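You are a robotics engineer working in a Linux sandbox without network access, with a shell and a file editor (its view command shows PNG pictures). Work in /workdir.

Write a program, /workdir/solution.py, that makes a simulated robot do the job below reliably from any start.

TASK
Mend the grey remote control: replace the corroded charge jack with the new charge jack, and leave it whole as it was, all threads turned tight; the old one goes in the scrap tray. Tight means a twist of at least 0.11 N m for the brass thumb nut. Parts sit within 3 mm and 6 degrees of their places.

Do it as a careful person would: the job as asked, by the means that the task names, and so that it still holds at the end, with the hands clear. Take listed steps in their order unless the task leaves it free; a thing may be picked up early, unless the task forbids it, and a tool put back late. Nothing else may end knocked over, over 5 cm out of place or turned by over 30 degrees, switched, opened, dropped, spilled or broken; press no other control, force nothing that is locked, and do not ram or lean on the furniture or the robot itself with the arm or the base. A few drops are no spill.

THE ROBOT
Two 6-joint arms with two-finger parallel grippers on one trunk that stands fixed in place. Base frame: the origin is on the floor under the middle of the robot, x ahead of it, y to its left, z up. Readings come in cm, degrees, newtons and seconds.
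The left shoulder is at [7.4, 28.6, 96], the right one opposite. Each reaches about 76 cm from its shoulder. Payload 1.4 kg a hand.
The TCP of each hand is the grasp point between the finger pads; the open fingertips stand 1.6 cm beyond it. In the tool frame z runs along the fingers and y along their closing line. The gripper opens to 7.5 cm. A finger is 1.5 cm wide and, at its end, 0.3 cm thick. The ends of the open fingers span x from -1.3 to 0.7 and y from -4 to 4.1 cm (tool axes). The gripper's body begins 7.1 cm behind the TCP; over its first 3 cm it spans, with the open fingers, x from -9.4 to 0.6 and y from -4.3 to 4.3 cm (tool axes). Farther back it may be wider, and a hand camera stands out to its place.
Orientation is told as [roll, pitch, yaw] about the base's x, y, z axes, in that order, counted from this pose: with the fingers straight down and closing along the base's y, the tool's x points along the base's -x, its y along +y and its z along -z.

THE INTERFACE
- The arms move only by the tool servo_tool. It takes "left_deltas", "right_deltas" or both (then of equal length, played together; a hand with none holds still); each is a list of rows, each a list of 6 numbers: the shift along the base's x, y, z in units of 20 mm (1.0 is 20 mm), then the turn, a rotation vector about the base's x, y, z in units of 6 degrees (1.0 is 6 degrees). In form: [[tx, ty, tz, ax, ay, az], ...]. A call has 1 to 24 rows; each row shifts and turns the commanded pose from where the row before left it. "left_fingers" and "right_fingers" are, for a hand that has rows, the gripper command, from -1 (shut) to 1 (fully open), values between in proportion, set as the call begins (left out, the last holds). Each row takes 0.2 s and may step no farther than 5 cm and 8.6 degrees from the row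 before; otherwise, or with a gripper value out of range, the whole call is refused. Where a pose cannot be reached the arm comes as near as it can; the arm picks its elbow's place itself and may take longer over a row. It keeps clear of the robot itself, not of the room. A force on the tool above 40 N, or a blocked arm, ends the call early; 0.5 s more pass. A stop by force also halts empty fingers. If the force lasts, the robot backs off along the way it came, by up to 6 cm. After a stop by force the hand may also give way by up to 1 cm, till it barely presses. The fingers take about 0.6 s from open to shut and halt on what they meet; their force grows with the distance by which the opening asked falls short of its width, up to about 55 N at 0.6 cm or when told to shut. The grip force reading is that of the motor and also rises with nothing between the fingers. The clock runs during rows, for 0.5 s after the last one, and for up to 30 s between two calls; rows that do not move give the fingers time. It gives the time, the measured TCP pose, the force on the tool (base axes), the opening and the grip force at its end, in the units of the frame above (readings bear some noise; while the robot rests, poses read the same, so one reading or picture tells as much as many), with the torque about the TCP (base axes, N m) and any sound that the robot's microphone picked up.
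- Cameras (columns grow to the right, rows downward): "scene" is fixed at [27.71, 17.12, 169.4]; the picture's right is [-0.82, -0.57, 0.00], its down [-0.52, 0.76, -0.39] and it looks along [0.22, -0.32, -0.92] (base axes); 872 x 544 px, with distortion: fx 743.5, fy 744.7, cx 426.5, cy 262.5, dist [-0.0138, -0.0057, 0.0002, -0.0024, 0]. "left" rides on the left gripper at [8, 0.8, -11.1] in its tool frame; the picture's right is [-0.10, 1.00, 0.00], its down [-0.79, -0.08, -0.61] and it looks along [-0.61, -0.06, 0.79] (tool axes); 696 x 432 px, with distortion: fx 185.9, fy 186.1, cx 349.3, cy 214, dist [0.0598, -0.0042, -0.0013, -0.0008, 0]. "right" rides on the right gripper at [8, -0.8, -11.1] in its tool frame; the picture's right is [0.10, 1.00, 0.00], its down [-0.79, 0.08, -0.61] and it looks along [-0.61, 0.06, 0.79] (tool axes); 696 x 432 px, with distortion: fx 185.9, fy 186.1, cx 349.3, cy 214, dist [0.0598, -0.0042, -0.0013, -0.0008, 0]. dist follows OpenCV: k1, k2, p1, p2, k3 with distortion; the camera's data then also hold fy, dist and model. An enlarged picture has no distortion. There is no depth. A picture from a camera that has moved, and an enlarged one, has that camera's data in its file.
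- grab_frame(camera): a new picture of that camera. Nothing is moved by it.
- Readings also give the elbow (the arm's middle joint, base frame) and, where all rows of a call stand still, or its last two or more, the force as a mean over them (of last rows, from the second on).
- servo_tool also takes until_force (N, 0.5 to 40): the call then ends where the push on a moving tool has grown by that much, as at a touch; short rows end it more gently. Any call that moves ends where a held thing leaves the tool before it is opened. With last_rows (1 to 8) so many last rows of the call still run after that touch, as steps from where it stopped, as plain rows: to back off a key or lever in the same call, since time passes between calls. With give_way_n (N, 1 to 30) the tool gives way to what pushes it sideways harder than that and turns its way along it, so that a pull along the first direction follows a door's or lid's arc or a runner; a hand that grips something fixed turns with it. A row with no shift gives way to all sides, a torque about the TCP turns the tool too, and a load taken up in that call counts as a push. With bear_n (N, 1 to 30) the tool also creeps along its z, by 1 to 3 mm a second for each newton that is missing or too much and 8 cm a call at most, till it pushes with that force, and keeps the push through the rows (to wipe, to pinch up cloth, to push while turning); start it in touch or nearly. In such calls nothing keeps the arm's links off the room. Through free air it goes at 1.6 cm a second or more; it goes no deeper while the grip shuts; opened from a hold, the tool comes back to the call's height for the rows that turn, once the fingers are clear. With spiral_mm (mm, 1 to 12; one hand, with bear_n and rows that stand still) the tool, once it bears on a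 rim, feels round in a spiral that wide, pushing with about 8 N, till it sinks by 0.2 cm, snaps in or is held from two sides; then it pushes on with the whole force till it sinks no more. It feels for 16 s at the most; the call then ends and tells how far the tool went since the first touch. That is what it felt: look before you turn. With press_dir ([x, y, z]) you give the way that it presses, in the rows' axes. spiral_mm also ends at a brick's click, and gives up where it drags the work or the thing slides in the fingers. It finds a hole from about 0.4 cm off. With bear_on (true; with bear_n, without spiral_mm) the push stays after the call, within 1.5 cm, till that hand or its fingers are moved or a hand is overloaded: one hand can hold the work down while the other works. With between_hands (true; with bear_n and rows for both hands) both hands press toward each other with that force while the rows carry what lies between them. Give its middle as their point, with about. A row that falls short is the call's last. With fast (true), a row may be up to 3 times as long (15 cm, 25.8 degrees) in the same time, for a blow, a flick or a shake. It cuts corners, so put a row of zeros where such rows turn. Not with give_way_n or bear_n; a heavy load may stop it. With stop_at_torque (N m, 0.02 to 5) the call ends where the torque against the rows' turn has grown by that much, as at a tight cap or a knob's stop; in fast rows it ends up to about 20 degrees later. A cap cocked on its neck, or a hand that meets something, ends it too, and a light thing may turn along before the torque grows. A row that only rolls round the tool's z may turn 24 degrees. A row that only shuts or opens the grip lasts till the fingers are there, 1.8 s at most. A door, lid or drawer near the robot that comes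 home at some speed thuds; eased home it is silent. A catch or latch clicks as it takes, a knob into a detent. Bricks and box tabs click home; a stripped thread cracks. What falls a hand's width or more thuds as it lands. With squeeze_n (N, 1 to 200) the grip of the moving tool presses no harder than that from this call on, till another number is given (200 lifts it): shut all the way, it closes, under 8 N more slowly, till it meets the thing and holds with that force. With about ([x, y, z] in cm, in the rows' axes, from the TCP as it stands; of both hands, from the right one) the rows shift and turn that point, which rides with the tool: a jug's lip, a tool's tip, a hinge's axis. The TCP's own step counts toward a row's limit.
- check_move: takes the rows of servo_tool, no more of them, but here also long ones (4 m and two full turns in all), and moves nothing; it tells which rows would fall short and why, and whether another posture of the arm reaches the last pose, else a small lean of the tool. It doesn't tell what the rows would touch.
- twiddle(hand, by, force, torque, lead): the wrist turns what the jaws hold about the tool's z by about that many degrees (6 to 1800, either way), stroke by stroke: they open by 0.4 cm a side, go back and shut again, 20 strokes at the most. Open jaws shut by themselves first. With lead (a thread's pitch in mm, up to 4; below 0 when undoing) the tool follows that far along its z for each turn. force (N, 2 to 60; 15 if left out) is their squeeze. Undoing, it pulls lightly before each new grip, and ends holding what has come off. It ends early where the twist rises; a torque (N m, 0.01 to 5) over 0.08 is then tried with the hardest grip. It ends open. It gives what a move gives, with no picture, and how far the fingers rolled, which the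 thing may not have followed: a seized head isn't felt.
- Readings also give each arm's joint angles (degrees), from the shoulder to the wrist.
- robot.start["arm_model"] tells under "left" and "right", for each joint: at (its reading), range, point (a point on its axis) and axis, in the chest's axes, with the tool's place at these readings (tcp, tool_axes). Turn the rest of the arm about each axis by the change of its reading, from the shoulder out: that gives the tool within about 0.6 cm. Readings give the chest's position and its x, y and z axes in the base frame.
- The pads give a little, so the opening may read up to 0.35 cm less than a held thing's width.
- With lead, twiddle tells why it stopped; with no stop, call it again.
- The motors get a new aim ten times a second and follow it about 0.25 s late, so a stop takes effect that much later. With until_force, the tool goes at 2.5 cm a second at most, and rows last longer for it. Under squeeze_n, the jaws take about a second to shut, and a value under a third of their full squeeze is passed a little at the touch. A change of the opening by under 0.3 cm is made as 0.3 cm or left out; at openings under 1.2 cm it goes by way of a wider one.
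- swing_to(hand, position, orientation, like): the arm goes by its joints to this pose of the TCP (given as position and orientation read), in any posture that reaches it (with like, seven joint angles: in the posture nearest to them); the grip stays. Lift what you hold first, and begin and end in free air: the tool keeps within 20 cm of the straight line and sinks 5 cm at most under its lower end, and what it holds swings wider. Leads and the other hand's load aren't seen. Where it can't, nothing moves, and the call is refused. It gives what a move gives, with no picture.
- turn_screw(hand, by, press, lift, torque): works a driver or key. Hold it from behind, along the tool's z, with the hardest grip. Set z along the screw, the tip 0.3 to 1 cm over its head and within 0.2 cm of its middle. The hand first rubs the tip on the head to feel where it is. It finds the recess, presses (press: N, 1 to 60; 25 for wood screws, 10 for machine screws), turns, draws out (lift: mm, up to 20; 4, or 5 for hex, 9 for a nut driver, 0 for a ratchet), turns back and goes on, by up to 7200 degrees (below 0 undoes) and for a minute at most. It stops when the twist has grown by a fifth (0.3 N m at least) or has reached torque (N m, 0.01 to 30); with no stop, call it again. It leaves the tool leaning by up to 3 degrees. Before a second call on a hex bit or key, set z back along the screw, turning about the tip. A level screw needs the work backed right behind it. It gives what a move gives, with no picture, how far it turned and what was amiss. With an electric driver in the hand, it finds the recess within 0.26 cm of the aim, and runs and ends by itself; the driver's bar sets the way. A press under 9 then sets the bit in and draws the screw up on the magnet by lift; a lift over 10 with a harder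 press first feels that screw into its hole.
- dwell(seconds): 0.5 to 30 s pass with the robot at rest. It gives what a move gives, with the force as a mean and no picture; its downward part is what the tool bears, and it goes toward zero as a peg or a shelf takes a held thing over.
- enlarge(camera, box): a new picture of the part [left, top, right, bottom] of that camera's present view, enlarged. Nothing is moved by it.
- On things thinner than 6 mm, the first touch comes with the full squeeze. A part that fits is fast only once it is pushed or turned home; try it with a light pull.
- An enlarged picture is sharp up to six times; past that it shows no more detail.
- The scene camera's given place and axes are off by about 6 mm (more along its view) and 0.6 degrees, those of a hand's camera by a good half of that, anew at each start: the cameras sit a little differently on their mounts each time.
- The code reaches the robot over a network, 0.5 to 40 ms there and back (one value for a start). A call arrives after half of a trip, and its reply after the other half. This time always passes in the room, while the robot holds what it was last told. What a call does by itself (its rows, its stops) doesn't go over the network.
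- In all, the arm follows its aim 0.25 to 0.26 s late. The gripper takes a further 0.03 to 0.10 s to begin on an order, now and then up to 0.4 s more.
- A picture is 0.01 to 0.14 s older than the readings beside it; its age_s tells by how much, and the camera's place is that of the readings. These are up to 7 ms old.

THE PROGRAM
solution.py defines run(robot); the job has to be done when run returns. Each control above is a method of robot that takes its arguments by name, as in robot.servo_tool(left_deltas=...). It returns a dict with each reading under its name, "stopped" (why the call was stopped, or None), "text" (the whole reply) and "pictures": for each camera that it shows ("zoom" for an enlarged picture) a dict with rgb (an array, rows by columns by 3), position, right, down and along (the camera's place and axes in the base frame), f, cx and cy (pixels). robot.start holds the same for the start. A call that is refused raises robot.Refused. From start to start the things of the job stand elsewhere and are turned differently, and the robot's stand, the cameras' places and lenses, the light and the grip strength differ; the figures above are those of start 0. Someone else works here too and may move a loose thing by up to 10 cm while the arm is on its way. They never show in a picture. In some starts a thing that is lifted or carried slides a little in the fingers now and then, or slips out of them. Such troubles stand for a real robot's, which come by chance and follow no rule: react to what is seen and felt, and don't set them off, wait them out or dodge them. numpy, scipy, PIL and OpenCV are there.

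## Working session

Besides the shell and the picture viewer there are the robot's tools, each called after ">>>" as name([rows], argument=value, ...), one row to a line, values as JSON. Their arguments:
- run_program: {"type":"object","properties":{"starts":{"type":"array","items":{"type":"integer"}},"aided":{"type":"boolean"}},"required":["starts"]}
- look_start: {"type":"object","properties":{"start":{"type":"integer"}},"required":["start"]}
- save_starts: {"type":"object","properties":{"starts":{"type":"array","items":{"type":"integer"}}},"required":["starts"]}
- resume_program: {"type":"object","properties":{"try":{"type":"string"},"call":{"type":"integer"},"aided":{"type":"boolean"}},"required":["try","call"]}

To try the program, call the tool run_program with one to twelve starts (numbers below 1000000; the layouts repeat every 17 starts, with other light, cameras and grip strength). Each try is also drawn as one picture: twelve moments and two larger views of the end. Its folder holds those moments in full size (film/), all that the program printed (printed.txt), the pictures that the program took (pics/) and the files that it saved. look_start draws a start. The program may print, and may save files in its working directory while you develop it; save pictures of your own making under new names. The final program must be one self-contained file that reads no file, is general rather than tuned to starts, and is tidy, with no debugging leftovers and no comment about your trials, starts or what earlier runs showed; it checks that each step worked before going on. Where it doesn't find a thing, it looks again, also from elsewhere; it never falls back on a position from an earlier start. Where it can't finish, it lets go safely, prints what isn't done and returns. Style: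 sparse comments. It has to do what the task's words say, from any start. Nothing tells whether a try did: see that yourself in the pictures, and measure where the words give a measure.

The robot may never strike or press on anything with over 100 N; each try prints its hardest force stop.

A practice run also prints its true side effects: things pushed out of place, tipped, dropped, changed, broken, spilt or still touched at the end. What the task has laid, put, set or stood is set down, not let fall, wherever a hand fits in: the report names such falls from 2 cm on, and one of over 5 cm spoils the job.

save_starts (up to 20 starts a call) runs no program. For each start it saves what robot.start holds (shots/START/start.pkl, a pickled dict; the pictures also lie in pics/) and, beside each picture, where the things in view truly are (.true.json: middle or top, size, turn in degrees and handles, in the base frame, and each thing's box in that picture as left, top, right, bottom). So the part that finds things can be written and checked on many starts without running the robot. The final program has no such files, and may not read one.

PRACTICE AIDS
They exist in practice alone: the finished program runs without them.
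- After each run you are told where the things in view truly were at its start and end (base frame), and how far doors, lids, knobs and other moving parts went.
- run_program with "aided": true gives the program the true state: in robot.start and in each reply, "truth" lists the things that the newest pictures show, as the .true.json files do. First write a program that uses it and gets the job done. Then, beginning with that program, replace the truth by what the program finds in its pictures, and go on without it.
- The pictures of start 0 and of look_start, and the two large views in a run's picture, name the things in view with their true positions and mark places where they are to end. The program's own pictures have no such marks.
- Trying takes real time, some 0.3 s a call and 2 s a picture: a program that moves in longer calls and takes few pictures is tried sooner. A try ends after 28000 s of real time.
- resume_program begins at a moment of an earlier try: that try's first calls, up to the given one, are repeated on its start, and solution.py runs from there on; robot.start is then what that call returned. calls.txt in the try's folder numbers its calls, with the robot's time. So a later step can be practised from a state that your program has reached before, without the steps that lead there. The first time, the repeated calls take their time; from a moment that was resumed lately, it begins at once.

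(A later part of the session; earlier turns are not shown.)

```bash
cd /workdir && cat src/c_vision.py src/d_arm.py
```

```text
# ---------------------------------------------------------------- vision

class Shot:
    """A picture; points are given to it in the camera's frame."""

    def __init__(self, picture):
        self.rgb = np.asarray(picture["rgb"], np.float32)
        self.f = picture["f"]
        self.centre = np.array([picture["cx"], picture["cy"]])
        self.k1, self.k2 = picture.get("dist", (0, 0))[:2]
        self.given = frame(picture["position"], [picture[k] for k in ("right", "down", "along")])
        self.size = np.array(self.rgb.shape[1::-1])
        self.clear = np.ones(self.rgb.shape[:2], np.uint8)

    def pixels(self, points):
        ray = points[..., :2] / np.maximum(points[..., 2:], 0.05)
        r2 = np.minimum((ray ** 2).sum(-1, keepdims=True), 6)
        return self.f * ray * (1 + self.k1 * r2 + self.k2 * r2 ** 2) + self.centre

    def hide(self, points, hull=True, border=2):
        outline = np.clip(self.pixels(points), -9000, 9000).round().astype(np.int32)
        outline = cv2.convexHull(outline) if hull else outline
        cv2.fillPoly(self.clear, [outline], 0)
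        cv2.polylines(self.clear, [outline], True, 0, 2 * border)

    def shows(self, uv):
        inside = ((uv > 3) & (uv < self.size - 4)).all(-1)
        at = np.where(inside[..., None], uv, 0).round().astype(int)
        return inside & (self.clear[at[..., 1], at[..., 0]] > 0)

    @staticmethod
    def facing(edges):
        return ((edges[:, 2] * edges[:, 0]).sum(1) < 0) & ((edges[:, 3] * edges[:, 0]).sum(1) >= 0)

    def share_shown(self, edges):
        return self.visible(edges)[0].sum() / self.facing(edges).sum()

    def visible(self, edges):
        """The samples that should show, with their pixels and inward normals."""
        uv = self.pixels(edges[:, 0])
        keep = self.facing(edges) & self.shows(uv) & (edges[:, 0, 2] > 1)
        along = self.pixels(edges[keep, 0] + 0.01 * edges[keep, 1]) - uv[keep]
        along /= norm(along, axis=1, keepdims=True) + 1e-12
        return keep, uv[keep], along[:, ::-1] * (1, -1)

    def offsets(self, uv, normals, colours, reach):
        """Distance along each normal to the nearest strong edge of the right colour."""
        s = np.arange(-reach - 2, reach + 2.01, 0.5)
        profile = 0
        for aside in (-1, 0, 1):
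            start = uv + aside * normals[:, ::-1] * (1, -1)
            at = (start[:, None] + normals[:, None] * s[:, None]).astype(np.float32)
            profile = profile + cv2.remap(self.rgb, at[..., 0], at[..., 1], cv2.INTER_LINEAR,
                                          borderMode=cv2.BORDER_REPLICATE) / 3
        change = 2 * gaussian_filter1d(profile, 1.6, axis=1, order=1, mode="nearest")
        slope = np.where(colours.any(1)[:, None], np.einsum("nsc,nc->ns", change, colours), norm(change, axis=2) / 2)
        middle = slope[:, 1:-1]
        peak = (middle >= slope[:, :-2]) & (middle > slope[:, 2:]) & (abs(s[1:-1]) <= reach)
        score = np.where(peak, middle, 0) * np.exp(-0.5 * (s[1:-1] / reach) ** 2)
        rows, k = np.arange(len(uv)), score.argmax(1) + 1
        a, b, c = slope[rows, k - 1], slope[rows, k], slope[rows, k + 1]
        found = score.max(1) > 2.5
        return np.where(found, s[k] + 0.25 * (a - c) / np.minimum(a - 2 * b + c, -1e-6), 0), found

    def best_shifts(self, guesses, radius, coarse):
        """For each set of edge samples: how well it matches at best, and that shift in pixels."""
        small = cv2.GaussianBlur(np.sqrt(self.rgb + 10), (0, 0), 0.9 * coarse)[::coarse, ::coarse]
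        r = int(np.ceil(radius / coarse))
        slopes = np.pad(np.array(np.gradient(small, axis=(1, 0))), ((0, 0), (r, r + 1), (r, r + 1), (0, 0)))
        fields = {}
        for edges in guesses:
            keep, uv, normals = self.visible(edges)
            total = np.zeros((2 * r + 1, 2 * r + 1), np.float32)
            for (u, v), n, colour in zip((uv / coarse).round().astype(int), normals.astype(np.float32),
                                         map(tuple, edges[keep, 4])):
                if colour not in fields:
                    field = slopes @ np.float32(colour)
                    fields[colour] = field / (norm(field, axis=0) + 0.25)
                window = fields[colour][:, v:v + 2 * r + 1, u:u + 2 * r + 1]
                total += np.maximum(n[0] * window[0] + n[1] * window[1], 0) ** 2
            place = np.unravel_index(total.argmax(), total.shape)
            yield total.max() / (len(uv) + 10), (np.array(place[::-1]) - r) * float(coarse)

    def fit(self, view, edges, doubt, shift, coarse):
        """Pull an edge model with the pose `view` onto the picture, starting `shift` pixels aside."""
        D, matched = np.eye(4), None
        for reach in [0, *(coarse * np.array([4, 3, 3, 2.5, 2, 1.5, 1, 1, 0.75]))]:
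            T = view @ D
            seen = carried(T, edges)
            keep, uv, normals = self.visible(seen)
            if keep.sum() < 8:
                return D, 0.0, 0
            if reach:
                offset, found = self.offsets(uv, normals, seen[keep, 4], reach)
                weight = found / (1 + (offset / max(0.3 * coarse, reach / 3)) ** 2) ** 2
                matched = found & (abs(offset) < coarse / 2)
            else:
                offset, weight = normals @ shift, np.ones(len(uv))
            points = seen[keep, 0]
            pull = np.c_[normals, -(normals * points[:, :2]).sum(1) / points[:, 2]]
            pull = (pull * self.f / points[:, 2:]) @ T[:3, :3]
            J = np.c_[pull, np.cross(edges[keep, 0], pull)]
            weight = weight * (2 / coarse) ** 2
            step = np.linalg.solve(J.T @ (J * weight[:, None]) + np.diag(doubt ** -2.0),
                                   J.T @ (weight * offset) - gap(np.eye(4), D) / doubt ** 2)
            D = D @ pose(step[:3], step[3:])
        return D, matched.mean(), matched.sum()

    def match(self, view, edges, doubt, radius, guesses=(np.eye(4),), coarse=2):
        """Correct the pose `view` of an edge model; doubt is its uncertainty in its own axes.

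        Gives the correction, the share of the visible samples that match, and their number.
        """
        thinned = edges[::1 + self.visible(carried(view, edges))[0].sum() // 200]
        starts = zip(self.best_shifts([carried(view @ g, thinned) for g in guesses], radius, coarse), guesses)
        fits = []
        for (_, shift), guess in sorted(starts, key=lambda start: -start[0][0])[:4]:
            D, share, count = self.fit(view @ guess, edges, doubt, shift, coarse)
            fits.append((guess @ D, share, count))
        return max(fits, key=lambda found: found[1] * found[2] / (found[2] + 10))

    def colours(self, points):
        """The colours at these points, and whether each of them shows."""
        uv = self.pixels(points).astype(np.float32)
        smooth = cv2.GaussianBlur(self.rgb, (0, 0), 0.8)
        return cv2.remap(smooth, uv[..., 0], uv[..., 1], cv2.INTER_LINEAR), self.shows(uv) & (points[..., 2] > 1)


def grid(low, high, z, step):
    x, y = np.meshgrid(*(np.arange(a, b, step) for a, b in zip(low, high)))
    return np.dstack([x, y, np.full(x.shape, z)])


def blobs(mask, places, thin=3):
    """The places of each connected patch of a mask."""
    mask = cv2.morphologyEx(mask.astype(np.uint8), cv2.MORPH_OPEN, np.ones((thin, thin), np.uint8))
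    count, labels = cv2.connectedComponents(mask)
    return [places[labels == label] for label in range(1, count)]


def tints(rgb):
    """How much redder than green, and how much greener than blue, whatever the brightness."""
    logs = np.log(rgb + 8)
    return logs[..., 0] - logs[..., 1], logs[..., 1] - logs[..., 2]


def spot_remote(shot, height):
    """The work frame that best explains a red clamp, a yellow pack and a dark case on the blue mat."""
    step, half = 0.35, 17.5
    places = grid((5, -55), (85, 55), height + 7, step)
    rgb, shown = shot.colours(apply(inv(shot.given), places))
    (redder, greener), light = tints(rgb), rgb.max(-1) / np.percentile(shot.rgb.max(-1), 80)
    signs = [(redder > 0.3) & (greener < 0.45 * redder) & (light > 0.3),
             (greener > 0.5) & (redder < 0.45 * greener) & (light > 0.3),
             (redder + greener < -0.15) & (light > 0.25), light < 0.5]
    middle, best = pose((5.1, 4.2, 0)), (-np.inf, None)
    for yaw in range(-180, 180, 4):
        local = apply(middle @ flat(0, 0, 0, -yaw), grid((-half, -half), (half, half), 0, step))
        within = lambda x, y, dx, dy: (abs(local[..., :2] - (x, y)) < (dx, dy)).all(-1) * np.float32(1)
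        areas = (within(0, 2.1, 0.9, 4.9), within(0, 8.3, 1.4, 5),
                 within(5.1, 4.2, 12, 14) - within(5.1, 4.2, 8.5, 10.5), within(7.2, 4.2, 5.2, 9))
        score = np.prod([cv2.matchTemplate(np.float32(np.where(shown, sign, 0.1)), area / area.sum(), cv2.TM_CCORR)
                         + 0.02 for sign, area in zip(signs, areas)], axis=0)
        v, u = np.unravel_index(score.argmax(), score.shape)
        if score.max() ** 0.25 > best[0]:
            best = (score.max() ** 0.25, flat(*(places[v, u, :2] + half), height, yaw) @ inv(middle))
    return best
# ---------------------------------------------------------------- arms

class Chain:
    MOVING = [0, 1, 3, 4, 5, 6]

    def __init__(self, model, chest):
        self.start = np.radians(model["at"])[self.MOVING]
        self.points = np.array(model["point"])[self.MOVING] + chest
        axes = np.array(model["axis"])[self.MOVING]
        self.axes = axes / norm(axes, axis=1, keepdims=True)
        self.home = frame(np.add(model["tcp"], chest), model["tool_axes"])
        self.low, self.high = np.radians(model["range"])[self.MOVING].T + [[4 * DEG], [-4 * DEG]]
        self.low[2] = 30 * DEG  # the elbow stays well bent
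        self.neutral = np.array([25, 35, 80, 60, 90, 0]) * DEG

    def forward(self, q):
        """Tool pose and its Jacobian."""
        T, points, axes = np.eye(4), [], []
        for point, axis, angle in zip(self.points, self.axes, q - self.start):
            points.append(apply(T, point))
            axes.append(T[:3, :3] @ axis)
            joint = pose(turn=axis * angle)
            joint[:3, 3] = point - joint[:3, :3] @ point
            T = T @ joint
        T = T @ self.home
        return T, np.c_[np.cross(axes, T[:3, 3] - points), axes].T


def solve(forward, goal, q):
    """Joint angles at which forward gives the goal, or None."""
    for _ in range(30):
        T, J = forward(q)
        error = gap(T, goal)
        if abs(error).max() < 1e-5:
            return q
        step = np.linalg.lstsq(J, error, rcond=None)[0]
        q = q + step * min(1, 0.4 / abs(step).max())
        q[2] = max(q[2], 20 * DEG)
    return None


def eased(n):
    return np.r_[np.arange(1, n), n - 0.4, n - 0.1, n] / n


SAFE_HEIGHT = 11.5


class Arm:
    STIFFNESS = np.array([8000, 8000, 8000, 1000, 1000, 1000])  # N cm per radian
    JERK = np.array([0.14, 0.2, 0.3, 0.07, 0.05, 0.1]) * DEG  # scatter of a small move
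    LAG = np.array([[0.6, 0.53, 0.88, 1.25, 1.1, 0.95], [0.6, 0.33, 1.1, 1.25, 1.1, 0.95]]) * DEG  # for each way
    LAG_PER_CM = np.outer([0.024, 0.043], [0, 1, 0, 0, 0, 0]) * DEG  # of reach
    SUBSETS = [np.array(s) for s in itertools.product((False, True), repeat=6) if any(s)]

    def __init__(self, robot, name):
        start = robot.start
        self.robot, self.name = robot, name
        self.side = 1 if name == "left" else -1
        self.chain = Chain(start["arm_model"][name], start["chest position"])
        self.q = self.chain.start
        self.note(start)
        self.command = self.read
        self.wide = Shot(start["pictures"][name])
        self.mount = self.given_mount = inv(self.read) @ self.wide.given
        self.more_lag = np.zeros((2, 6))
        self.locate(np.eye(4))
        self.other = self.load = self.held = None
        self.aim = self.way = self.push = None

    def note(self, reply):
        get = lambda key: np.array(reply[f"{self.name}_{key}"], float)
        turn = Rotation.from_euler("xyz", get("orientation"), degrees=True).as_rotvec()
        self.read = pose(get("position"), turn) @ FINGERS_DOWN
        told = np.radians(get("joint angles"))[Chain.MOVING]
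        exact = solve(self.chain.forward, self.read, told)
        self.q = told if exact is None else exact
        self.width, self.squeeze = float(get("grip_width")), float(get("grip_force"))
        self.force, self.torque = get("ft_force"), get("wrist_torque")
        self.heard = str(reply.get("heard") or "")
        self.reply = reply  # LOG
        return reply

    # Where the tool truly is: the readings, plus joint offsets learnt from pictures.

    def locate(self, work):
        self.to_work = inv(work)
        self.bias = np.zeros(10)
        self.bias_doubt = np.diag(np.r_[np.full(6, 2 * DEG), 2, 2, 0.7, 5 * DEG] ** 2)
        self.trim = np.eye(4)
        self.fixes = []

    def modelled(self, q, bias):
        T, J = self.chain.forward(q + bias[:6])
        W = pose(bias[6:9], (0, 0, bias[9])) @ self.to_work
        return W @ T, np.r_[W[:3, :3] @ J[:3], W[:3, :3] @ J[3:]]

    def true(self, q):
        T, J = self.modelled(q, self.bias)
        return T @ self.trim, J

    @property
    def tool(self):
        return self.true(self.q)[0]

    @property
    def camera(self):
        return self.tool @ self.mount

    @property
    def empty(self):
        return not self.load or self.width < self.load.core.min() - 0.4

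    def learn(self, q, camera):
        tool, before, P = camera @ inv(self.mount), self.bias, self.bias_doubt
        for _ in range(3):
            T = self.modelled(q, self.bias)[0]
            H = np.array([gap(T, self.modelled(q, self.bias + d)[0]) for d in 1e-4 * np.eye(10)]).T / 1e-4
            gain = P @ H.T @ inv(H @ P @ H.T + np.diag(spread(0.1, 0.25) ** 2))
            self.bias = before + gain @ (gap(T, tool) + H @ (self.bias - before))
        drift = np.r_[np.full(6, 0.03 * DEG), 0.02, 0.02, 0, 0.03 * DEG]
        self.bias_doubt = P - gain @ H @ P + np.diag(drift ** 2)
        self.trim = inv(self.modelled(q, self.bias)[0]) @ tool
        self.fixes.append((q, camera))

    def zoom(self, points, masked=True):
        """An enlarged picture of these points, given in the tool's frame, with the hand at rest."""
        uv = np.clip(self.wide.pixels(apply(inv(self.mount), points)), 0, self.wide.size)
        half = np.maximum(np.ptp(uv, axis=0) / 2, self.wide.size / 12)
        middle = np.clip((uv.max(0) + uv.min(0)) / 2, half, self.wide.size - half)
        box = [int(v) for v in (*(middle - half), *(middle + half))]
        take = lambda: Shot(self.robot.enlarge(camera=self.name, box=box)["pictures"]["zoom"])
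        shot = take()
        if norm(gap(self.read @ self.given_mount, shot.given)[:3]) > 0.08:
            LOG(self, "moving", gap(self.read @ self.given_mount, shot.given))
            self.note(self.robot.dwell(seconds=0.5))
            shot = take()
            self.given_mount = inv(self.read) @ shot.given
        if masked:
            self.mask(shot)
        return shot

    def mask(self, shot):
        for outline in finger_outlines(self.width):
            shot.hide(apply(inv(self.mount), outline), hull=False)
        shot.hide(apply(inv(self.mount), corners((-9.4, -4.6, -13), (0.7, 4.6, -6.6))))

    def fix(self):
        """Find the tool's true pose from the remote's edges, if they are in view."""
        view, edges = inv(self.mount), carried(inv(self.tool), REMOTE_EDGES)
        self.wide.clear[:] = 1
        self.mask(self.wide)
        keep, uv, _ = self.wide.visible(carried(view, edges))
        near = edges[keep, 0][(abs(uv - self.wide.centre + (0, 30)) < (200, 130)).all(1)]
        if keep.sum() < 150 or self.camera[2, 3] < 12:
            return False
        for wide_search in (not self.fixes or len(near) < 170, True):
            if wide_search:
                shot = self.zoom(np.concatenate([edges[keep, 0] + c for c in corners((-3, -3, 0), (3, 3, 0))]))
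                guesses = [pose((0, 0, z), (0, 0, a * DEG)) for z in range(-2, 3) for a in range(-12, 13, 3)]
                search = spread(3, 4), 0.25 * shot.f, guesses
            else:
                shot = self.zoom(np.concatenate([near + 0.5, near - 0.5]))
                search = spread(0.5, 0.5), 0.05 * shot.f
            if self.load:
                shot.hide(apply(view @ self.held, self.load.corners()))
            D, share, count = shot.match(view, edges, *search)
            for _ in range(3 if wide_search else int(share < 0.65)):
                tilts = [raised(turned(D, (a * DEG, b * DEG, 0), apply(D, edges[:, 0].mean(0))), z / 6)
                         for a, b, z in itertools.product((-4, 0, 4), repeat=3)]
                again = shot.match(view, edges, search[0], 0.06 * shot.f, tilts)
                if again[1] > share + 0.02:
                    D, share, count = again
            LOG(self, "fix", gap(np.eye(4), D), share, count, shot)
            if share > 0.5 and count > (120 if self.fixes else 220):
                self.learn(self.q, self.tool @ inv(D) @ self.mount)
                return True
        return False

    def find_fingers(self):
        """Correct the camera's place on the hand from where it sees the open fingers."""
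        shot = self.zoom(corners((-1, -5.5, -3), (1.5, 5.5, 2.5)), masked=False)
        guesses = [pose(self.mount[:3, 2] * d) for d in np.arange(-1.2, 1.3, 0.3)]
        D, share, _ = shot.match(inv(self.mount), finger_edges(self.width), spread(1, 0.15), 0.08 * shot.f, guesses)
        LOG(self, "fingers", gap(np.eye(4), D), share, _, shot)
        if share > 0.6:
            self.mount, fixes = inv(D) @ self.mount, self.fixes
            self.locate(inv(self.to_work))
            for q, camera in fixes:
                self.learn(q, camera)
        return share > 0.6

    # Moving: every joint sticks until its command leads by that joint's lag.

    def posture(self, goal, q=None):
        q = solve(self.true, goal, self.chain.neutral if q is None else q)
        return q if q is not None and (q >= self.chain.low).all() and (q <= self.chain.high).all() else None

    def reaches(self, goal):
        return all(self.posture(raised(goal, height)) is not None for height in (-1, 3))

    def leant(self, T, degrees):
        """The pose with the wrist leant toward the shoulder."""
        tips = apply(T, TIPS)
        axis = np.cross(UP, apply(self.to_work, self.chain.points[0]) - tips)
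        return turned(T, axis / norm(axis) * degrees * DEG, tips)

    def nearest(self, goal):
        """The goal, leant a little if the arm would have to stretch for it."""
        for degrees in range(15):
            q = solve(self.true, self.leant(goal, degrees), self.q)
            if q is not None and q[2] > self.chain.low[2] - 2 * DEG:
                return self.leant(goal, degrees)
        return goal

    def above(self, T, height):
        """A posture with the fingertips over those of T, at this height or more."""
        T = raised(T, max(0, height - apply(T, TIPS)[2]))
        for degrees in range(0, 50, 6):
            q = self.posture(self.leant(T, degrees))
            if q is not None:
                return q
        raise Trouble(f"a place is out of the {self.name} arm's reach")

    def send(self, commands, opening=None, **options):
        rows = []
        longest = np.array([4.5, 8.2 * DEG]) * (3 if options.get("fast") else 1)
        for q in commands:
            T = self.chain.forward(q)[0]
            step = gap(self.command, T)
            n = int((norm(step.reshape(2, 3), axis=1) / longest).max()) + 1
            rows += [(step / n / spread(2, 6)).tolist()] * n
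            self.command = T
        if opening is not None:
            options[f"{self.name}_fingers"] = float(np.clip(opening / 3.75 - 1, -1, 1))
        rows = rows or [[0.0] * 6]
        for i in range(0, len(rows), 24):
            reply = self.note(self.robot.servo_tool(**{f"{self.name}_deltas": rows[i:i + 24]}, **options))
            why = reply["stopped"] or next((key for key in reply if "out of reach" in key), None)
            if why:
                LOG(self, "STOP", why, self.force, self.width, self.heard)
                heard = self.heard
                for arm in (self, self.other):
                    arm.note(reply)
                    arm.command = arm.read
                    arm.anchor()
                self.heard = heard
                raise (Jolt if "force" in why else Trouble)(f"the {self.name} arm stopped: {why}")

    def anchor(self):
        """Set the command outright, where the hand is: summed rows drift, and a stop loses it."""
        self.aim, T = None, self.chain.forward(self.at_ease(self.q))[0]
        angles = Rotation.from_matrix((T @ FINGERS_DOWN)[:3, :3]).as_euler("xyz", degrees=True)
        with contextlib.suppress(self.robot.Refused):
            before = self.read  # LOG
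            self.note(self.robot.swing_to(hand=self.name, position=T[:3, 3].tolist(), orientation=angles.tolist(),
                                          like=np.insert(self.q / DEG, 2, 0).tolist()))
            LOG(self, "anchor", gap(before, self.read), self.reply["stopped"] or "")
            self.command = T

    def lead(self, q, way):
        """The command's lead for joints going this way (-1 to 1 each)."""
        reach = norm((self.chain.forward(q)[0][:3, 3] - self.chain.points[0])[:2])
        lag = self.LAG + self.LAG_PER_CM * reach + self.more_lag
        return (lag[0] - lag[1]) / 2 + way * lag.mean(0)

    def at_ease(self, q):
        return q + self.lead(q, 0) + self.strain(q)

    def strain(self, q, force=(0, 0, 0), twist=0.0, point=TIPS):
        """The further lead that bears the load and exerts a force (N) and a twist (N m)."""
        T, J = self.true(q)
        force = np.add(force, (0, 0, self.load.weight if self.load else 0))
        torque = np.cross(T[:3, :3] @ point, force) + (0, 0, 100 * twist)
        return J.T @ np.r_[force, torque] / self.STIFFNESS

    def follow(self, path, learn=False, force=(0, 0, 0), **options):
        """Run through joint postures, then take the strain off the joints."""
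        aim, ways, commands = self.q, [np.zeros(6)], []
        for q in path:
            going = (abs(q - aim) > self.JERK / 2) | ((q - aim) * ways[-1] > 0)
            ways.append(np.where(going, np.sign(q - aim), ways[-1]))
            lead = self.lead(q, ways[-1]) + self.strain(q, force)
            if len(path) > 1 and not commands:
                commands.append(aim + lead)
            aim = np.where(going, q, aim)
            commands.append(aim + lead)
        before = self.q  # LOG
        self.aim, way = None, ways[-1]
        self.send(commands + commands[-1:] * 2 + [self.at_ease(aim)], **options)
        LOG(self, "DATA", before, path, commands[-1], way, learn)
        if learn:
            steady = (np.array(ways[-5:]) * way >= 0).all(0)
            short = np.clip(0.5 * (aim - self.q) * way, -0.2 * DEG, 0.2 * DEG) * steady
            self.more_lag = np.clip(self.more_lag + short * [way > 0, way < 0], -0.7 * DEG, 0.7 * DEG)

    def line_to(self, goal, step, q):
        """Postures along a straight line, slowing toward its end."""
        start = self.true(q)[0]
        way = gap(start, goal)
        n = int(max(norm(way[:3]) / step, norm(way[3:]) / (7 * DEG))) + 1
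        path = []
        for share in eased(n):
            q = solve(self.true, advanced(start, way * share), q)
            if q is None:
                raise Trouble(f"a place is out of the {self.name} arm's reach")
            path.append(q)
        return path

    def go(self, goal, step=1.5, **options):
        self.follow(self.line_to(self.nearest(goal), step, self.q), **options)
        LOG(self, "go", gap(self.tool, goal), self.heard)

    def travel(self, goal, height=SAFE_HEIGHT, **options):
        """Rise, cross over by the joints, and come down to the goal."""
        self.anchor()
        here, there = apply(self.tool, TIPS), apply(goal, TIPS)
        if norm((there - here)[:2]) < 1.2 and norm(gap(self.tool, goal)[3:]) < 10 * DEG:
            height = max(here[2], there[2])
        up, over = self.above(self.tool, height), self.above(goal, height)
        n = int(abs((over - up) / (np.array([4, 4, 5, 7, 7, 7]) * DEG)).max()) + 1
        path = self.line_to(self.true(up)[0], 1.5, self.q)
        for share in eased(n):
            q = up + (over - up) * share
            T = self.true(q)[0]
            path.append(q if apply(T, TIPS)[2] > height - 0.3 else self.above(T, height))
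        if there[2] < height:
            path += self.line_to(self.true(self.above(goal, 0))[0], 1.5, over)
        self.follow(path, True, **options)
        LOG(self, "travel", gap(self.tool, goal), self.heard)

    def drive(self, stages, point=TIPS):
        """Move in contact. A stage is a goal, the force to exert there and a number of rows."""
        if self.aim is None:
            self.aim, self.way, self.push = self.q, np.zeros(6), self.strain(self.q)
        commands = []
        for goal, force, rows in stages:
            q = self.line_to(goal, 5, self.aim)[-1]
            step, push = q - self.aim, self.strain(q, force, point=point)
            self.way = np.where(abs(step) > 0.15 * DEG, np.sign(step), self.way * (0, 1, 1, 0, 0, 0))
            commands += list(np.linspace(self.aim + self.push, q + push, rows + 1)[1:] + self.lead(q, self.way))
            self.aim, self.push = q, push
        self.send(commands + commands[-1:])
        LOG(self, "drive", gap(goal, self.tool), force, self.force, self.width, self.heard)

    def bears(self, stages, point=TIPS):
        """Drive where a part may give suddenly; false if the jolt stopped the move."""
        with contextlib.suppress(Jolt):
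            self.drive(stages, point)
            return True
        return False

    def jacobian(self, point):
        T, J = self.true(self.q)
        J[:3] += np.cross(J[3:].T, T[:3, :3] @ point).T
        return J

    def straight_pull(self):
        """A pull of 1 N upward, aimed so that the hand springs nearly straight up when it comes free."""
        J = self.jacobian(TIPS)[:3]
        force = np.linalg.solve(J / self.STIFFNESS @ J.T, UP)
        return force / force[2] * (0.7, 0.7, 1)

    def relax(self):
        self.aim = None
        self.send([self.at_ease(self.q)])

    def miss(self, goal, point):
        return gap(self.tool @ pose(point), goal @ pose(point))

    def nudge(self, goal, slack, point):
        """One small move, by those joints that give the best chance of ending within the slack."""
        A, wanted = self.jacobian(point) / slack[:, None], self.miss(goal, point) / slack
        options = []
        for moving in self.SUBSETS:
            step = np.zeros(6)
            B = A[:, moving]
            step[moving] = np.linalg.solve(B.T @ B + np.diag((0.03 * norm(B, axis=0)) ** 2), B.T @ wanted)
            step[abs(step) < self.JERK / 2] = 0
            scatter = np.hypot(norm(A * (step != 0) * (self.JERK + 0.03 * abs(step)), axis=1), 0.2)
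            left = abs(A @ step - wanted)
            options.append(((log_ndtr((1 - left) / scatter) + log_ndtr((1 + left) / scatter)).sum(), step))
        step = max(options, key=lambda option: option[0])[1]
        before = self.q  # LOG
        self.follow([self.q + step], True)
        LOG(self, "nudge", self.miss(goal, point), step / DEG, (self.q - before) / DEG)

    def settle(self, goal, slack, point=TIPS, tries=6):
        for _ in range(tries):
            if (abs(self.miss(goal, point)) < slack).all():
                return True
            self.nudge(goal, slack, point)
        return (abs(self.miss(goal, point)) < slack).all()

    def align(self, goal, slack, point=TIPS, looks=5):
        """Settle on the goal until a picture confirms it."""
        goal = self.nearest(goal)
        for _ in range(looks):
            self.fix()
            if (abs(self.miss(goal, point)) < slack).all():
                return True
            self.settle(goal, 0.8 * slack, point, 3)
        return False

    def grip(self, opening, **options):
        self.send([], opening, **options)
        LOG(self, "grip", self.width, self.squeeze, self.heard)
```

```bash
cd /workdir && cat src/e_bench.py
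```

```text
# ---------------------------------------------------------------- finding, picking and placing

def slack(x, y, z, degrees=1.5):
    return spread(np.array([x, y, z]), degrees)


class Bench:
    VIEWS = [(3, 13, 17, 0), (-1, 15, 14, 10), (-2, 10, 16, -35), (10, 16, 15, -60), (-4, 3, 15, -80), (12, 18, 17, 0)]

    def __init__(self, robot):
        self.robot = robot
        self.left, self.right = self.arms = Arm(robot, "left"), Arm(robot, "right")
        self.left.other, self.right.other = self.right, self.left
        self.parts = self.nut, self.clamp, self.pack, self.old, self.new, self.tray = make_parts()
        for part in self.parts[:4]:
            part.pose = part.seat
        self.resting, self.chosen = set(), []

    def fitter(self, part):
        return self.left if part.yaw < 0 else self.right

    def rest(self, arm):
        if arm not in self.resting:
            arm.travel(arm.to_work @ hand_at(29, 36 * arm.side, BENCH_HEIGHT + 19, -20 * arm.side, -11))
            self.resting.add(arm)

    def use(self, arm):
        """Give this arm the room."""
        self.rest(arm.other)
        self.resting.discard(arm)
        return arm

    def views(self, arm):
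        """Take the hand from one view of its side of the mat to the next."""
        for x, y, z, yaw in self.VIEWS:
            self.use(arm).travel(hand_at(x, 4 + y * arm.side, z, yaw * arm.side, -5), 14,
                                 opening=None if arm.load else 7.5)
            yield

    def get_bearings(self):
        pictures = dict(self.robot.start["pictures"])
        for height in BENCH_HEIGHT + np.array([0, 0, 4, -4]):
            shots = {name: Shot(pictures[name]) for name in ("scene", "left", "right")}
            for arm in self.arms:
                arm.mask(shots[arm.name])
            _, work = max((spot_remote(s, height) for s in shots.values()), key=lambda found: found[0])
            for arm in self.arms:
                arm.locate(work)
            if all(self.calibrate(arm, height) for arm in self.arms):
                return
            for arm in self.arms:
                self.rest(arm)
            for name in shots:
                pictures[name] = self.robot.grab_frame(camera=name)["pictures"][name]
        raise Trouble("the remote control was not found")

    def calibrate(self, arm, height):
        for _ in self.views(arm):
            shot = Shot(self.robot.grab_frame(camera=arm.name)["pictures"][arm.name])
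            arm.mask(shot)
            score, work = spot_remote(shot, height)
            LOG(arm, "spot", score, work)
            if score > 0.36 and (score > 0.45 or norm(apply(arm.to_work, work[:3, 3])) < 12):
                arm.locate(work)
            if arm.fix():
                break
        else:
            return False
        for part in self.tray, self.new:
            if part.pose is None:
                self.recognise(arm, part, self.patches_on_mat(arm), [UPRIGHT])
        for x, y, yaw in ((-3, 19, 0), (-3, 15, 20), (0, 22, -15)):
            arm.travel(hand_at(x, 4 + y * arm.side, 9, yaw * arm.side))
            if arm.find_fingers():
                return True
        return False

    # Seeing the parts.

    def picture(self, arm, points, behind_remote=True):
        shot = arm.zoom(apply(inv(arm.tool), points))
        for _, low, high in REMOTE_BOXES if behind_remote else ():
            shot.hide(apply(inv(arm.camera), corners(low, high)))
        return shot

    def sight(self, arm, part, place, reach=1.5, lies=None):
        """Fit the part near this pose; given lies, in the best of them and turned any way.

        Gives the pose, the share of its edges that match and the share that is in view.
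        """
        shot = self.picture(arm, apply(place, part.corners(np.array([reach, reach, 0.5]))), place[2, 3] < 2.5)
        view, fits = inv(arm.camera) @ place, []
        for lie in lies or [part.lie]:
            part.lay(lie)
            middle, edges = part.box.mean(0), np.copy(part.marked if lies else part.edges)
            if over_mat(place[:3, 3]) < 0:
                edges[:, 4] = ANY
            scale = shot.f / apply(view, middle)[2]
            turns = [0] if part.round else range(0, 360, 8) if lies else range(-10, 11, 5)
            guesses = [turned(pose((0, 0, z)), (0, 0, turn * DEG), middle)
                       for turn in turns for z in ((0,) if lies else (-0.6, 0, 0.6))]
            doubt = np.r_[1, 1, 0.3, np.radians([0.7, 0.7, 0.1 if part.round else 8])]
            D, share, count = shot.match(view, edges, doubt, reach * scale, guesses, max(2, round(scale / 20)))
            shown = [shot.share_shown(carried(T, edges)) for T in (view, view @ D)]
            score = count * (2 - 1 / max(share, 0.01)) - 4 * part.tumbled
            fits.append((score, lie, place @ D, share * (shown[1] > 0.6 * shown[0]), shown[bool(lies)]))
            LOG(arm, "sight", part.name, place @ D, share, shown[1], shot if lie == (lies or [lie])[-1] else "", TRUTH(arm, part), lie, score)
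        _, lie, *found = max(fits, key=lambda fit: fit[0])
        part.lay(lie)
        return found

    def patches_on_mat(self, arm):
        """All that isn't blue."""
        places = grid(MAT[0] + 0.5, MAT[1] - 0.5, 0.7, 0.15)
        rgb, shown = self.picture(arm, places[::10, ::10].reshape(-1, 3)).colours(apply(inv(arm.camera), places))
        warmth = sum(tints(rgb))
        return blobs(shown & (warmth > 0.55 * np.percentile(warmth[shown], 30)), places - (0, 0, 0.7), 5)

    def patches_beside_mat(self, arm):
        """All that stands out from the bare bench."""
        places = grid(MAT[0] - (4, 8), MAT[1] + 3, -0.5, 0.15)
        rgb, shown = self.picture(arm, places[::10, ::10].reshape(-1, 3)).colours(apply(inv(arm.camera), places))
        shown &= (over_mat(places) < 0) & (sum(tints(rgb)) > -0.1)
        looks = np.dstack([*tints(rgb), np.log(rgb.mean(-1) + 8) / 4])
        odd = norm(looks - np.median(looks[shown], axis=0), axis=-1) > 0.16
        return blobs(shown & odd, places + (0, 0, 0.5 - MAT_THICKNESS), 5)

    def recognise(self, arm, part, patches, lies):
        """Note the part's pose if it is one of these patches."""
        for patch in patches:
            middle, sides, _ = cv2.minAreaRect(patch[:, :2].astype(np.float32))
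            part.lay(UPRIGHT)
            if clearance([(*middle, 0.7)], self.obstacles()) > 0 and all(
                    0.45 * size < side < size + 3 for size, side in zip(part.size, sorted(sides))):
                guess = flat(*middle, patch[0, 2]) @ pose(-part.box.mean(0) * (1, 1, 0))
                place, share, shown = self.sight(arm, part, guess, 1 + part.size[1] / 2, lies)
                if share > 0.62 and shown > 0.6:
                    part.pose = place
                    return True
        return False

    def search_bench(self, part):
        if part.lost_at is None:
            arms = self.arms if part.yaw < 0 or part is self.tray else self.arms[::-1]
        else:
            arms = self.arms if part.lost_at[1] > 4 else self.arms[::-1]
        for arm in arms:
            for _ in self.views(arm):
                arm.fix()
                if any(self.recognise(arm, part, patches(arm), part.lies)
                       for patches in (self.patches_on_mat, self.patches_beside_mat)):
                    return True
                if part is self.old and self.tray.pose is not None:
                    place, share, shown = self.sight(arm, part, raised(self.tray.pose, 0.4), 4, part.lies)
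                    if share > 0.7 and shown > 0.6:
                        part.pose = place
                        return True
        return False

    def search_seat(self, part):
        if part.seat is None:
            return False
        part.lay(UPRIGHT)
        arm = self.use(self.fitter(part))
        arm.travel(raised(part.seat @ part.grip(self.seat_pitch(part)), 3.5), opening=5)
        self.seated(arm, part)
        return part.pose is not None

    def find(self, part):
        """Unless its place is known, look for the part on the bench and at its seat."""
        searches = [self.search_bench, self.search_seat]
        if part.lost_at is not None and part.seat is not None and norm((part.lost_at - part.seat[:3, 3])[:2]) < 2:
            searches.reverse()
        if part.pose is None and not any(search(part) for search in searches):
            raise Trouble(f"the {part.name} was not found")

    def seated(self, arm, part):
        arm.fix()
        part.pose, share, _ = self.sight(arm, part, part.seat, 0.8)
        if share < (0.34 if part.round else 0.55):  # the nut's flanks mirror the clamp
            part.lose(part.seat)
            return False
        return (abs(gap(part.pose, raised(part.seat, -0.12))) < slack(0.3, 0.3, 0.37, 5.5)).all()

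    def still_there(self, arm, part):
        """Whether the part lies about where it was; its pose is noted anew."""
        place, share, shown = self.sight(arm, part, part.pose)
        if shown < 0.45:
            return True
        if share < 0.55:
            part.lose(part.pose)
            return False
        part.pose, shift = place, gap(part.pose, place)
        return norm(shift[:2]) < 2 and abs(shift[5]) < 15 * DEG

    def check(self, arm, part):
        if not self.still_there(arm, part):
            raise Trouble(f"the {part.name} has moved")

    def check_load(self, arm):
        """See how the part sits in the fingers now."""
        part, tips = arm.load, pose(TIPS)
        if arm.empty:
            raise Trouble(f"the {part.name} slipped from the fingers")
        shot = arm.zoom(apply(arm.held, part.corners(0.8)))
        edges = carried(inv(tips) @ arm.held, part.edges)
        scale, turns = shot.f / 14, [0] if part.round else (0, -6, 6)
        guesses = [pose((0, 0, z), (0, turn * DEG, 0)) for z in (0, 0.4, -0.4) for turn in turns]
        doubt = np.r_[0.15, 0.05, 0.2, np.radians([0.5, 1 if part.round else 4, 0.5])]
        D, share, _ = shot.match(inv(arm.mount) @ tips, edges, doubt, 0.5 * scale, guesses, max(2, round(scale / 20)))
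        LOG(arm, "load", gap(np.eye(4), D), share, _, shot, arm.tool @ tips @ D @ inv(tips) @ arm.held, TRUTH(arm, part))
        if share > 0.55:
            seen, middle = tips @ D @ inv(tips) @ arm.held, part.box.mean(0)
            # A small part's distance is seen badly, so along the line of sight the likeliest shift is taken.
            ray, likely = apply(seen, middle) - arm.mount[:3, 3], np.array([0.08, 0.05, 0.2])
            shift, ray = (apply(seen, middle) - apply(arm.held, middle)) / likely, ray / norm(ray)
            back = -(ray / likely) @ shift / (norm(ray / likely) ** 2 + (part.size.max() / 0.3) ** 2)
            arm.held = pose(back * ray) @ seen

    # Choosing grips and places.

    def obstacles(self, but=None):
        loose = [(part.pose, *part.box) for part in self.parts if part.pose is not None and part is not but]
        if but is not None and but.pose[2, 3] < -0.6:
            loose.append((np.eye(4), (*MAT[0], -MAT_THICKNESS), (*MAT[1], -0.2)))
        return REMOTE_BOXES + KEEP_OUT + [(self.left.to_work, *TRUNK)] + loose

    def choose(self, options, but=None, least=0.1, proviso=lambda option: True):
        """Of options (cost, opening, arm, tool pose, ...) the cheapest that is in reach and has room.

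        A pose that was chosen before is dearer, as it may not have worked.
        """
        points, boxes = {width: hand_points(width) for width in {o[1] for o in options}}, self.obstacles(but)
        rated = []
        for option in options:
            cost, opening, _, tool = option[:4]
            room = clearance(apply(tool, points[opening]), boxes)
            repeats = sum((abs(tool - T) < (0.1, 0.1, 0.1, 2)).all() for T in self.chosen)
            rated.append((cost + repeats ** 2 / 2 + 2.5 / np.clip(room, 0.1, 1 + least), room, option))
        for _, room, option in sorted(rated, key=lambda entry: entry[0]):
            if room > least and option[2].reaches(option[3]) and proviso(option):
                LOG(option[2], "choose", option[0], room, option[3] @ FINGERS_DOWN)
                self.chosen.append(option[3])
                return option[1:]
        raise Trouble("no hand has room there")

    def seat_pitch(self, part):
        """The least lean at which the hand reaches the part's seat."""
        for height, pitch in [*itertools.product((4.2,), (-11, -15, -19)), *itertools.product((3,), (-19, -23, -27, -31))]:
            if self.fitter(part).posture(raised(part.seat, height) @ part.grip(pitch)) is not None:
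                return pitch
        raise Trouble(f"the {part.name}'s place is out of reach")

    def useful_grips(self, part):
        """The hands, leans and turns that serve to fit the part or, if it has tumbled, to tip it back."""
        if part is self.old:
            return [*itertools.product([self.left], (0, -11, -25), range(0, 360, 90))]
        if part.tumbled:
            grips = itertools.product((0, -11, -25), (0, 180)) if part.long else itertools.product((33, -38), range(0, 360, 90))
            return [(arm, *grip) for grip in grips if part.tipping(part.grip(*grip)) is not None for arm in self.arms]
        return [(self.fitter(part), self.seat_pitch(part), turn) for turn in (range(0, 360, 20) if part.round else [0])]

    def grip_options(self, part):
        """The useful grips, and dearer ones that only serve to move the part."""
        useful = self.useful_grips(part)
        turns = range(0, 360, 20 if part.round else 180 if part.long else 90)
        leans = {0, -11, -25, -38, *(lean for _, lean, _ in useful)}
        for hand, lean, turn, roll in itertools.product(self.arms, leans, turns, (0, -15, 15)):
            serves = (hand, lean, turn) in useful and roll == 0
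            grip = part.grip(lean, turn)
            axis = flat(0, 0, 0, part.yaw + turn)[:3, 0]
            tips = apply(grip, TIPS)
            rolled = turned(raised(grip, max(0, abs(roll) / 22 - tips[2])), axis * roll * DEG, tips)
            cost = abs(yaw_of(part.pose @ grip) - part.yaw) / 300 if serves else 3 + abs(lean + 11) / 40 + abs(roll) / 20
            yield cost, part.across(grip) + 1.4, hand, part.pose @ rolled, rolled, grip, serves

    def close_on(self, arm, part, goal, grip, squeeze=35):
        """Shut the fingers on the part, which has the grip `grip` with the tool at `goal`."""
        across = part.across(grip)
        error = gap(np.eye(4), inv(arm.tool) @ goal) * (1, 0, 1, 0, 1, 0)
        arm.grip(0, squeeze_n=squeeze)
        if abs(arm.width - across + 0.1) > 0.3:
            arm.grip(across + 1.2)
            part.lose(part.pose)
            raise Trouble(f"the fingers missed the {part.name}")
        arm.load, arm.held, part.pose = part, advanced(np.eye(4), error) @ inv(grip), None

    def release(self, arm, room=1.1):
        part, arm.load = arm.load, None
        part.pose = arm.tool @ arm.held
        arm.relax()
        arm.grip(arm.width + room)
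        return part

    def pick(self, part):
        """Take the part from the bench with the grip for fitting it; first move or tip it if need be."""
        for _ in range(7):
            self.find(part)
            opening, hand, _, rolled, grip, serves = self.choose([*self.grip_options(part)], part)
            self.use(hand).travel(raised(part.pose @ rolled, part.size[2] + 1.5), opening=opening)
            hand.fix()
            for height in (part.size[2] - 0.3, 0):
                self.check(hand, part)
                hand.go(raised(part.pose @ rolled, height), 0.5)
                hand.settle(raised(part.pose @ rolled, height), slack(0.2, 0.2, 0.3 if height else 0.12, 2.5))
            self.check(hand, part)
            hand.settle(part.pose @ rolled, slack(0.12, 0.12, 0.1, 2.5))
            self.close_on(hand, part, part.pose @ rolled, grip)
            hand.go(raised(hand.tool, 1.5), 0.5)
            self.check_load(hand)
            if not serves:
                self.park(hand)
            elif part.tumbled and part is not self.old:
                self.tip_over(hand, part.tipping(grip))
            else:
                return
        raise Trouble(f"the {part.name} could not be gripped the right way")

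    def lower(self, arm, goal):
        """Bring the held part down till the bench takes it."""
        arm.travel(raised(goal, 2.5))
        meant = goal @ arm.held
        self.check_load(arm)
        goal = pose((meant - goal @ arm.held)[:3, 3]) @ goal
        arm.align(raised(goal, 2.5), slack(0.3, 0.3, 0.4, 2), looks=1)
        for depth in (0.7, 1.3, 1.9, 2.5):
            arm.go(raised(goal, -depth), 0.35)
            if arm.tool[2, 3] > goal[2, 3] - depth + 0.35:
                break

    def set_down(self, arm, goal):
        self.lower(arm, goal)
        part = self.release(arm)
        part.pose = flat(*part.pose[:3, 3], yaw_of(part.pose))
        arm.go(raised(arm.tool, part.size[2] + 0.5), 0.6)
        place, share, shown = self.sight(arm, part, part.pose)
        if share > 0.55 and shown > 0.45:
            part.pose = place

    def free_spot(self, arm, grip, proviso=lambda option: True):
        """A tool pose that stands the held part on the mat with this grip."""
        part, boxes, options = arm.load, self.obstacles(), []
        liked = {self.nut: (4, -15), self.clamp: (-4, -19), self.pack: (-6, 22)}.get(part, (-1, 22))
        body = np.concatenate(np.linspace(part.corners(), part.corners()[::-1], 5))
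        spots = grid((-7, -22), (17, 29), 0, 1 + part.tumbled).reshape(-1, 3)
        spots = spots[norm((spots - apply(arm.to_work, arm.chain.points[0]))[:, :2], axis=1) < 60]
        for spot, yaw in itertools.product(spots, range(-180, 180, 20) if part.tumbled else range(-90, 91, 30)):
            place = flat(*spot, yaw)
            outline = apply(place, body)
            inside = over_mat(outline).min()
            room = min(clearance(outline, boxes), 5) if inside > (1 if part.tumbled else -2.2) else 0
            if room > 1 + part.tumbled:
                cost = norm(spot[:2] - liked) / 10 + abs(yaw) / 40 * (not part.tumbled) + 6 / room - min(inside, 1) / 3
                options.append((cost, round(arm.width + 1.6, 1), arm, place @ grip, place))
        return self.choose(sorted(options, key=lambda option: option[0])[:1500], None, 0.6, proviso)[2]

    def park(self, arm):
        """Set the held part down where it can be taken with a useful grip."""
        part, boxes = arm.load, self.obstacles()
        takers = [(hand, part.grip(*grip)) for hand, *grip in self.useful_grips(part)[:1 if part.round else None]]
        points = hand_points(part.across(takers[0][1]) + 1.6)
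        can_be_taken = lambda option: any(
            clearance(apply(option[4] @ grip, points), boxes) > 0.8 and hand.reaches(option[4] @ grip)
            for hand, grip in takers)
        self.set_down(self.use(arm), self.free_spot(arm, inv(arm.held), can_be_taken))

    def tip_over(self, arm, tipping):
        self.lower(arm, self.free_spot(arm, tipping @ inv(arm.held)))
        part = self.release(arm, 0.7 if arm.load.long else 1.4)
        part.lose(part.pose)
        if part.long:  # it leans on the lower finger
            arm.go(pose(arm.tool[:3, 2] * (-4, -4, -0.6)) @ arm.tool, 0.5)
        arm.go(raised(arm.tool, 3), 0.6)
```

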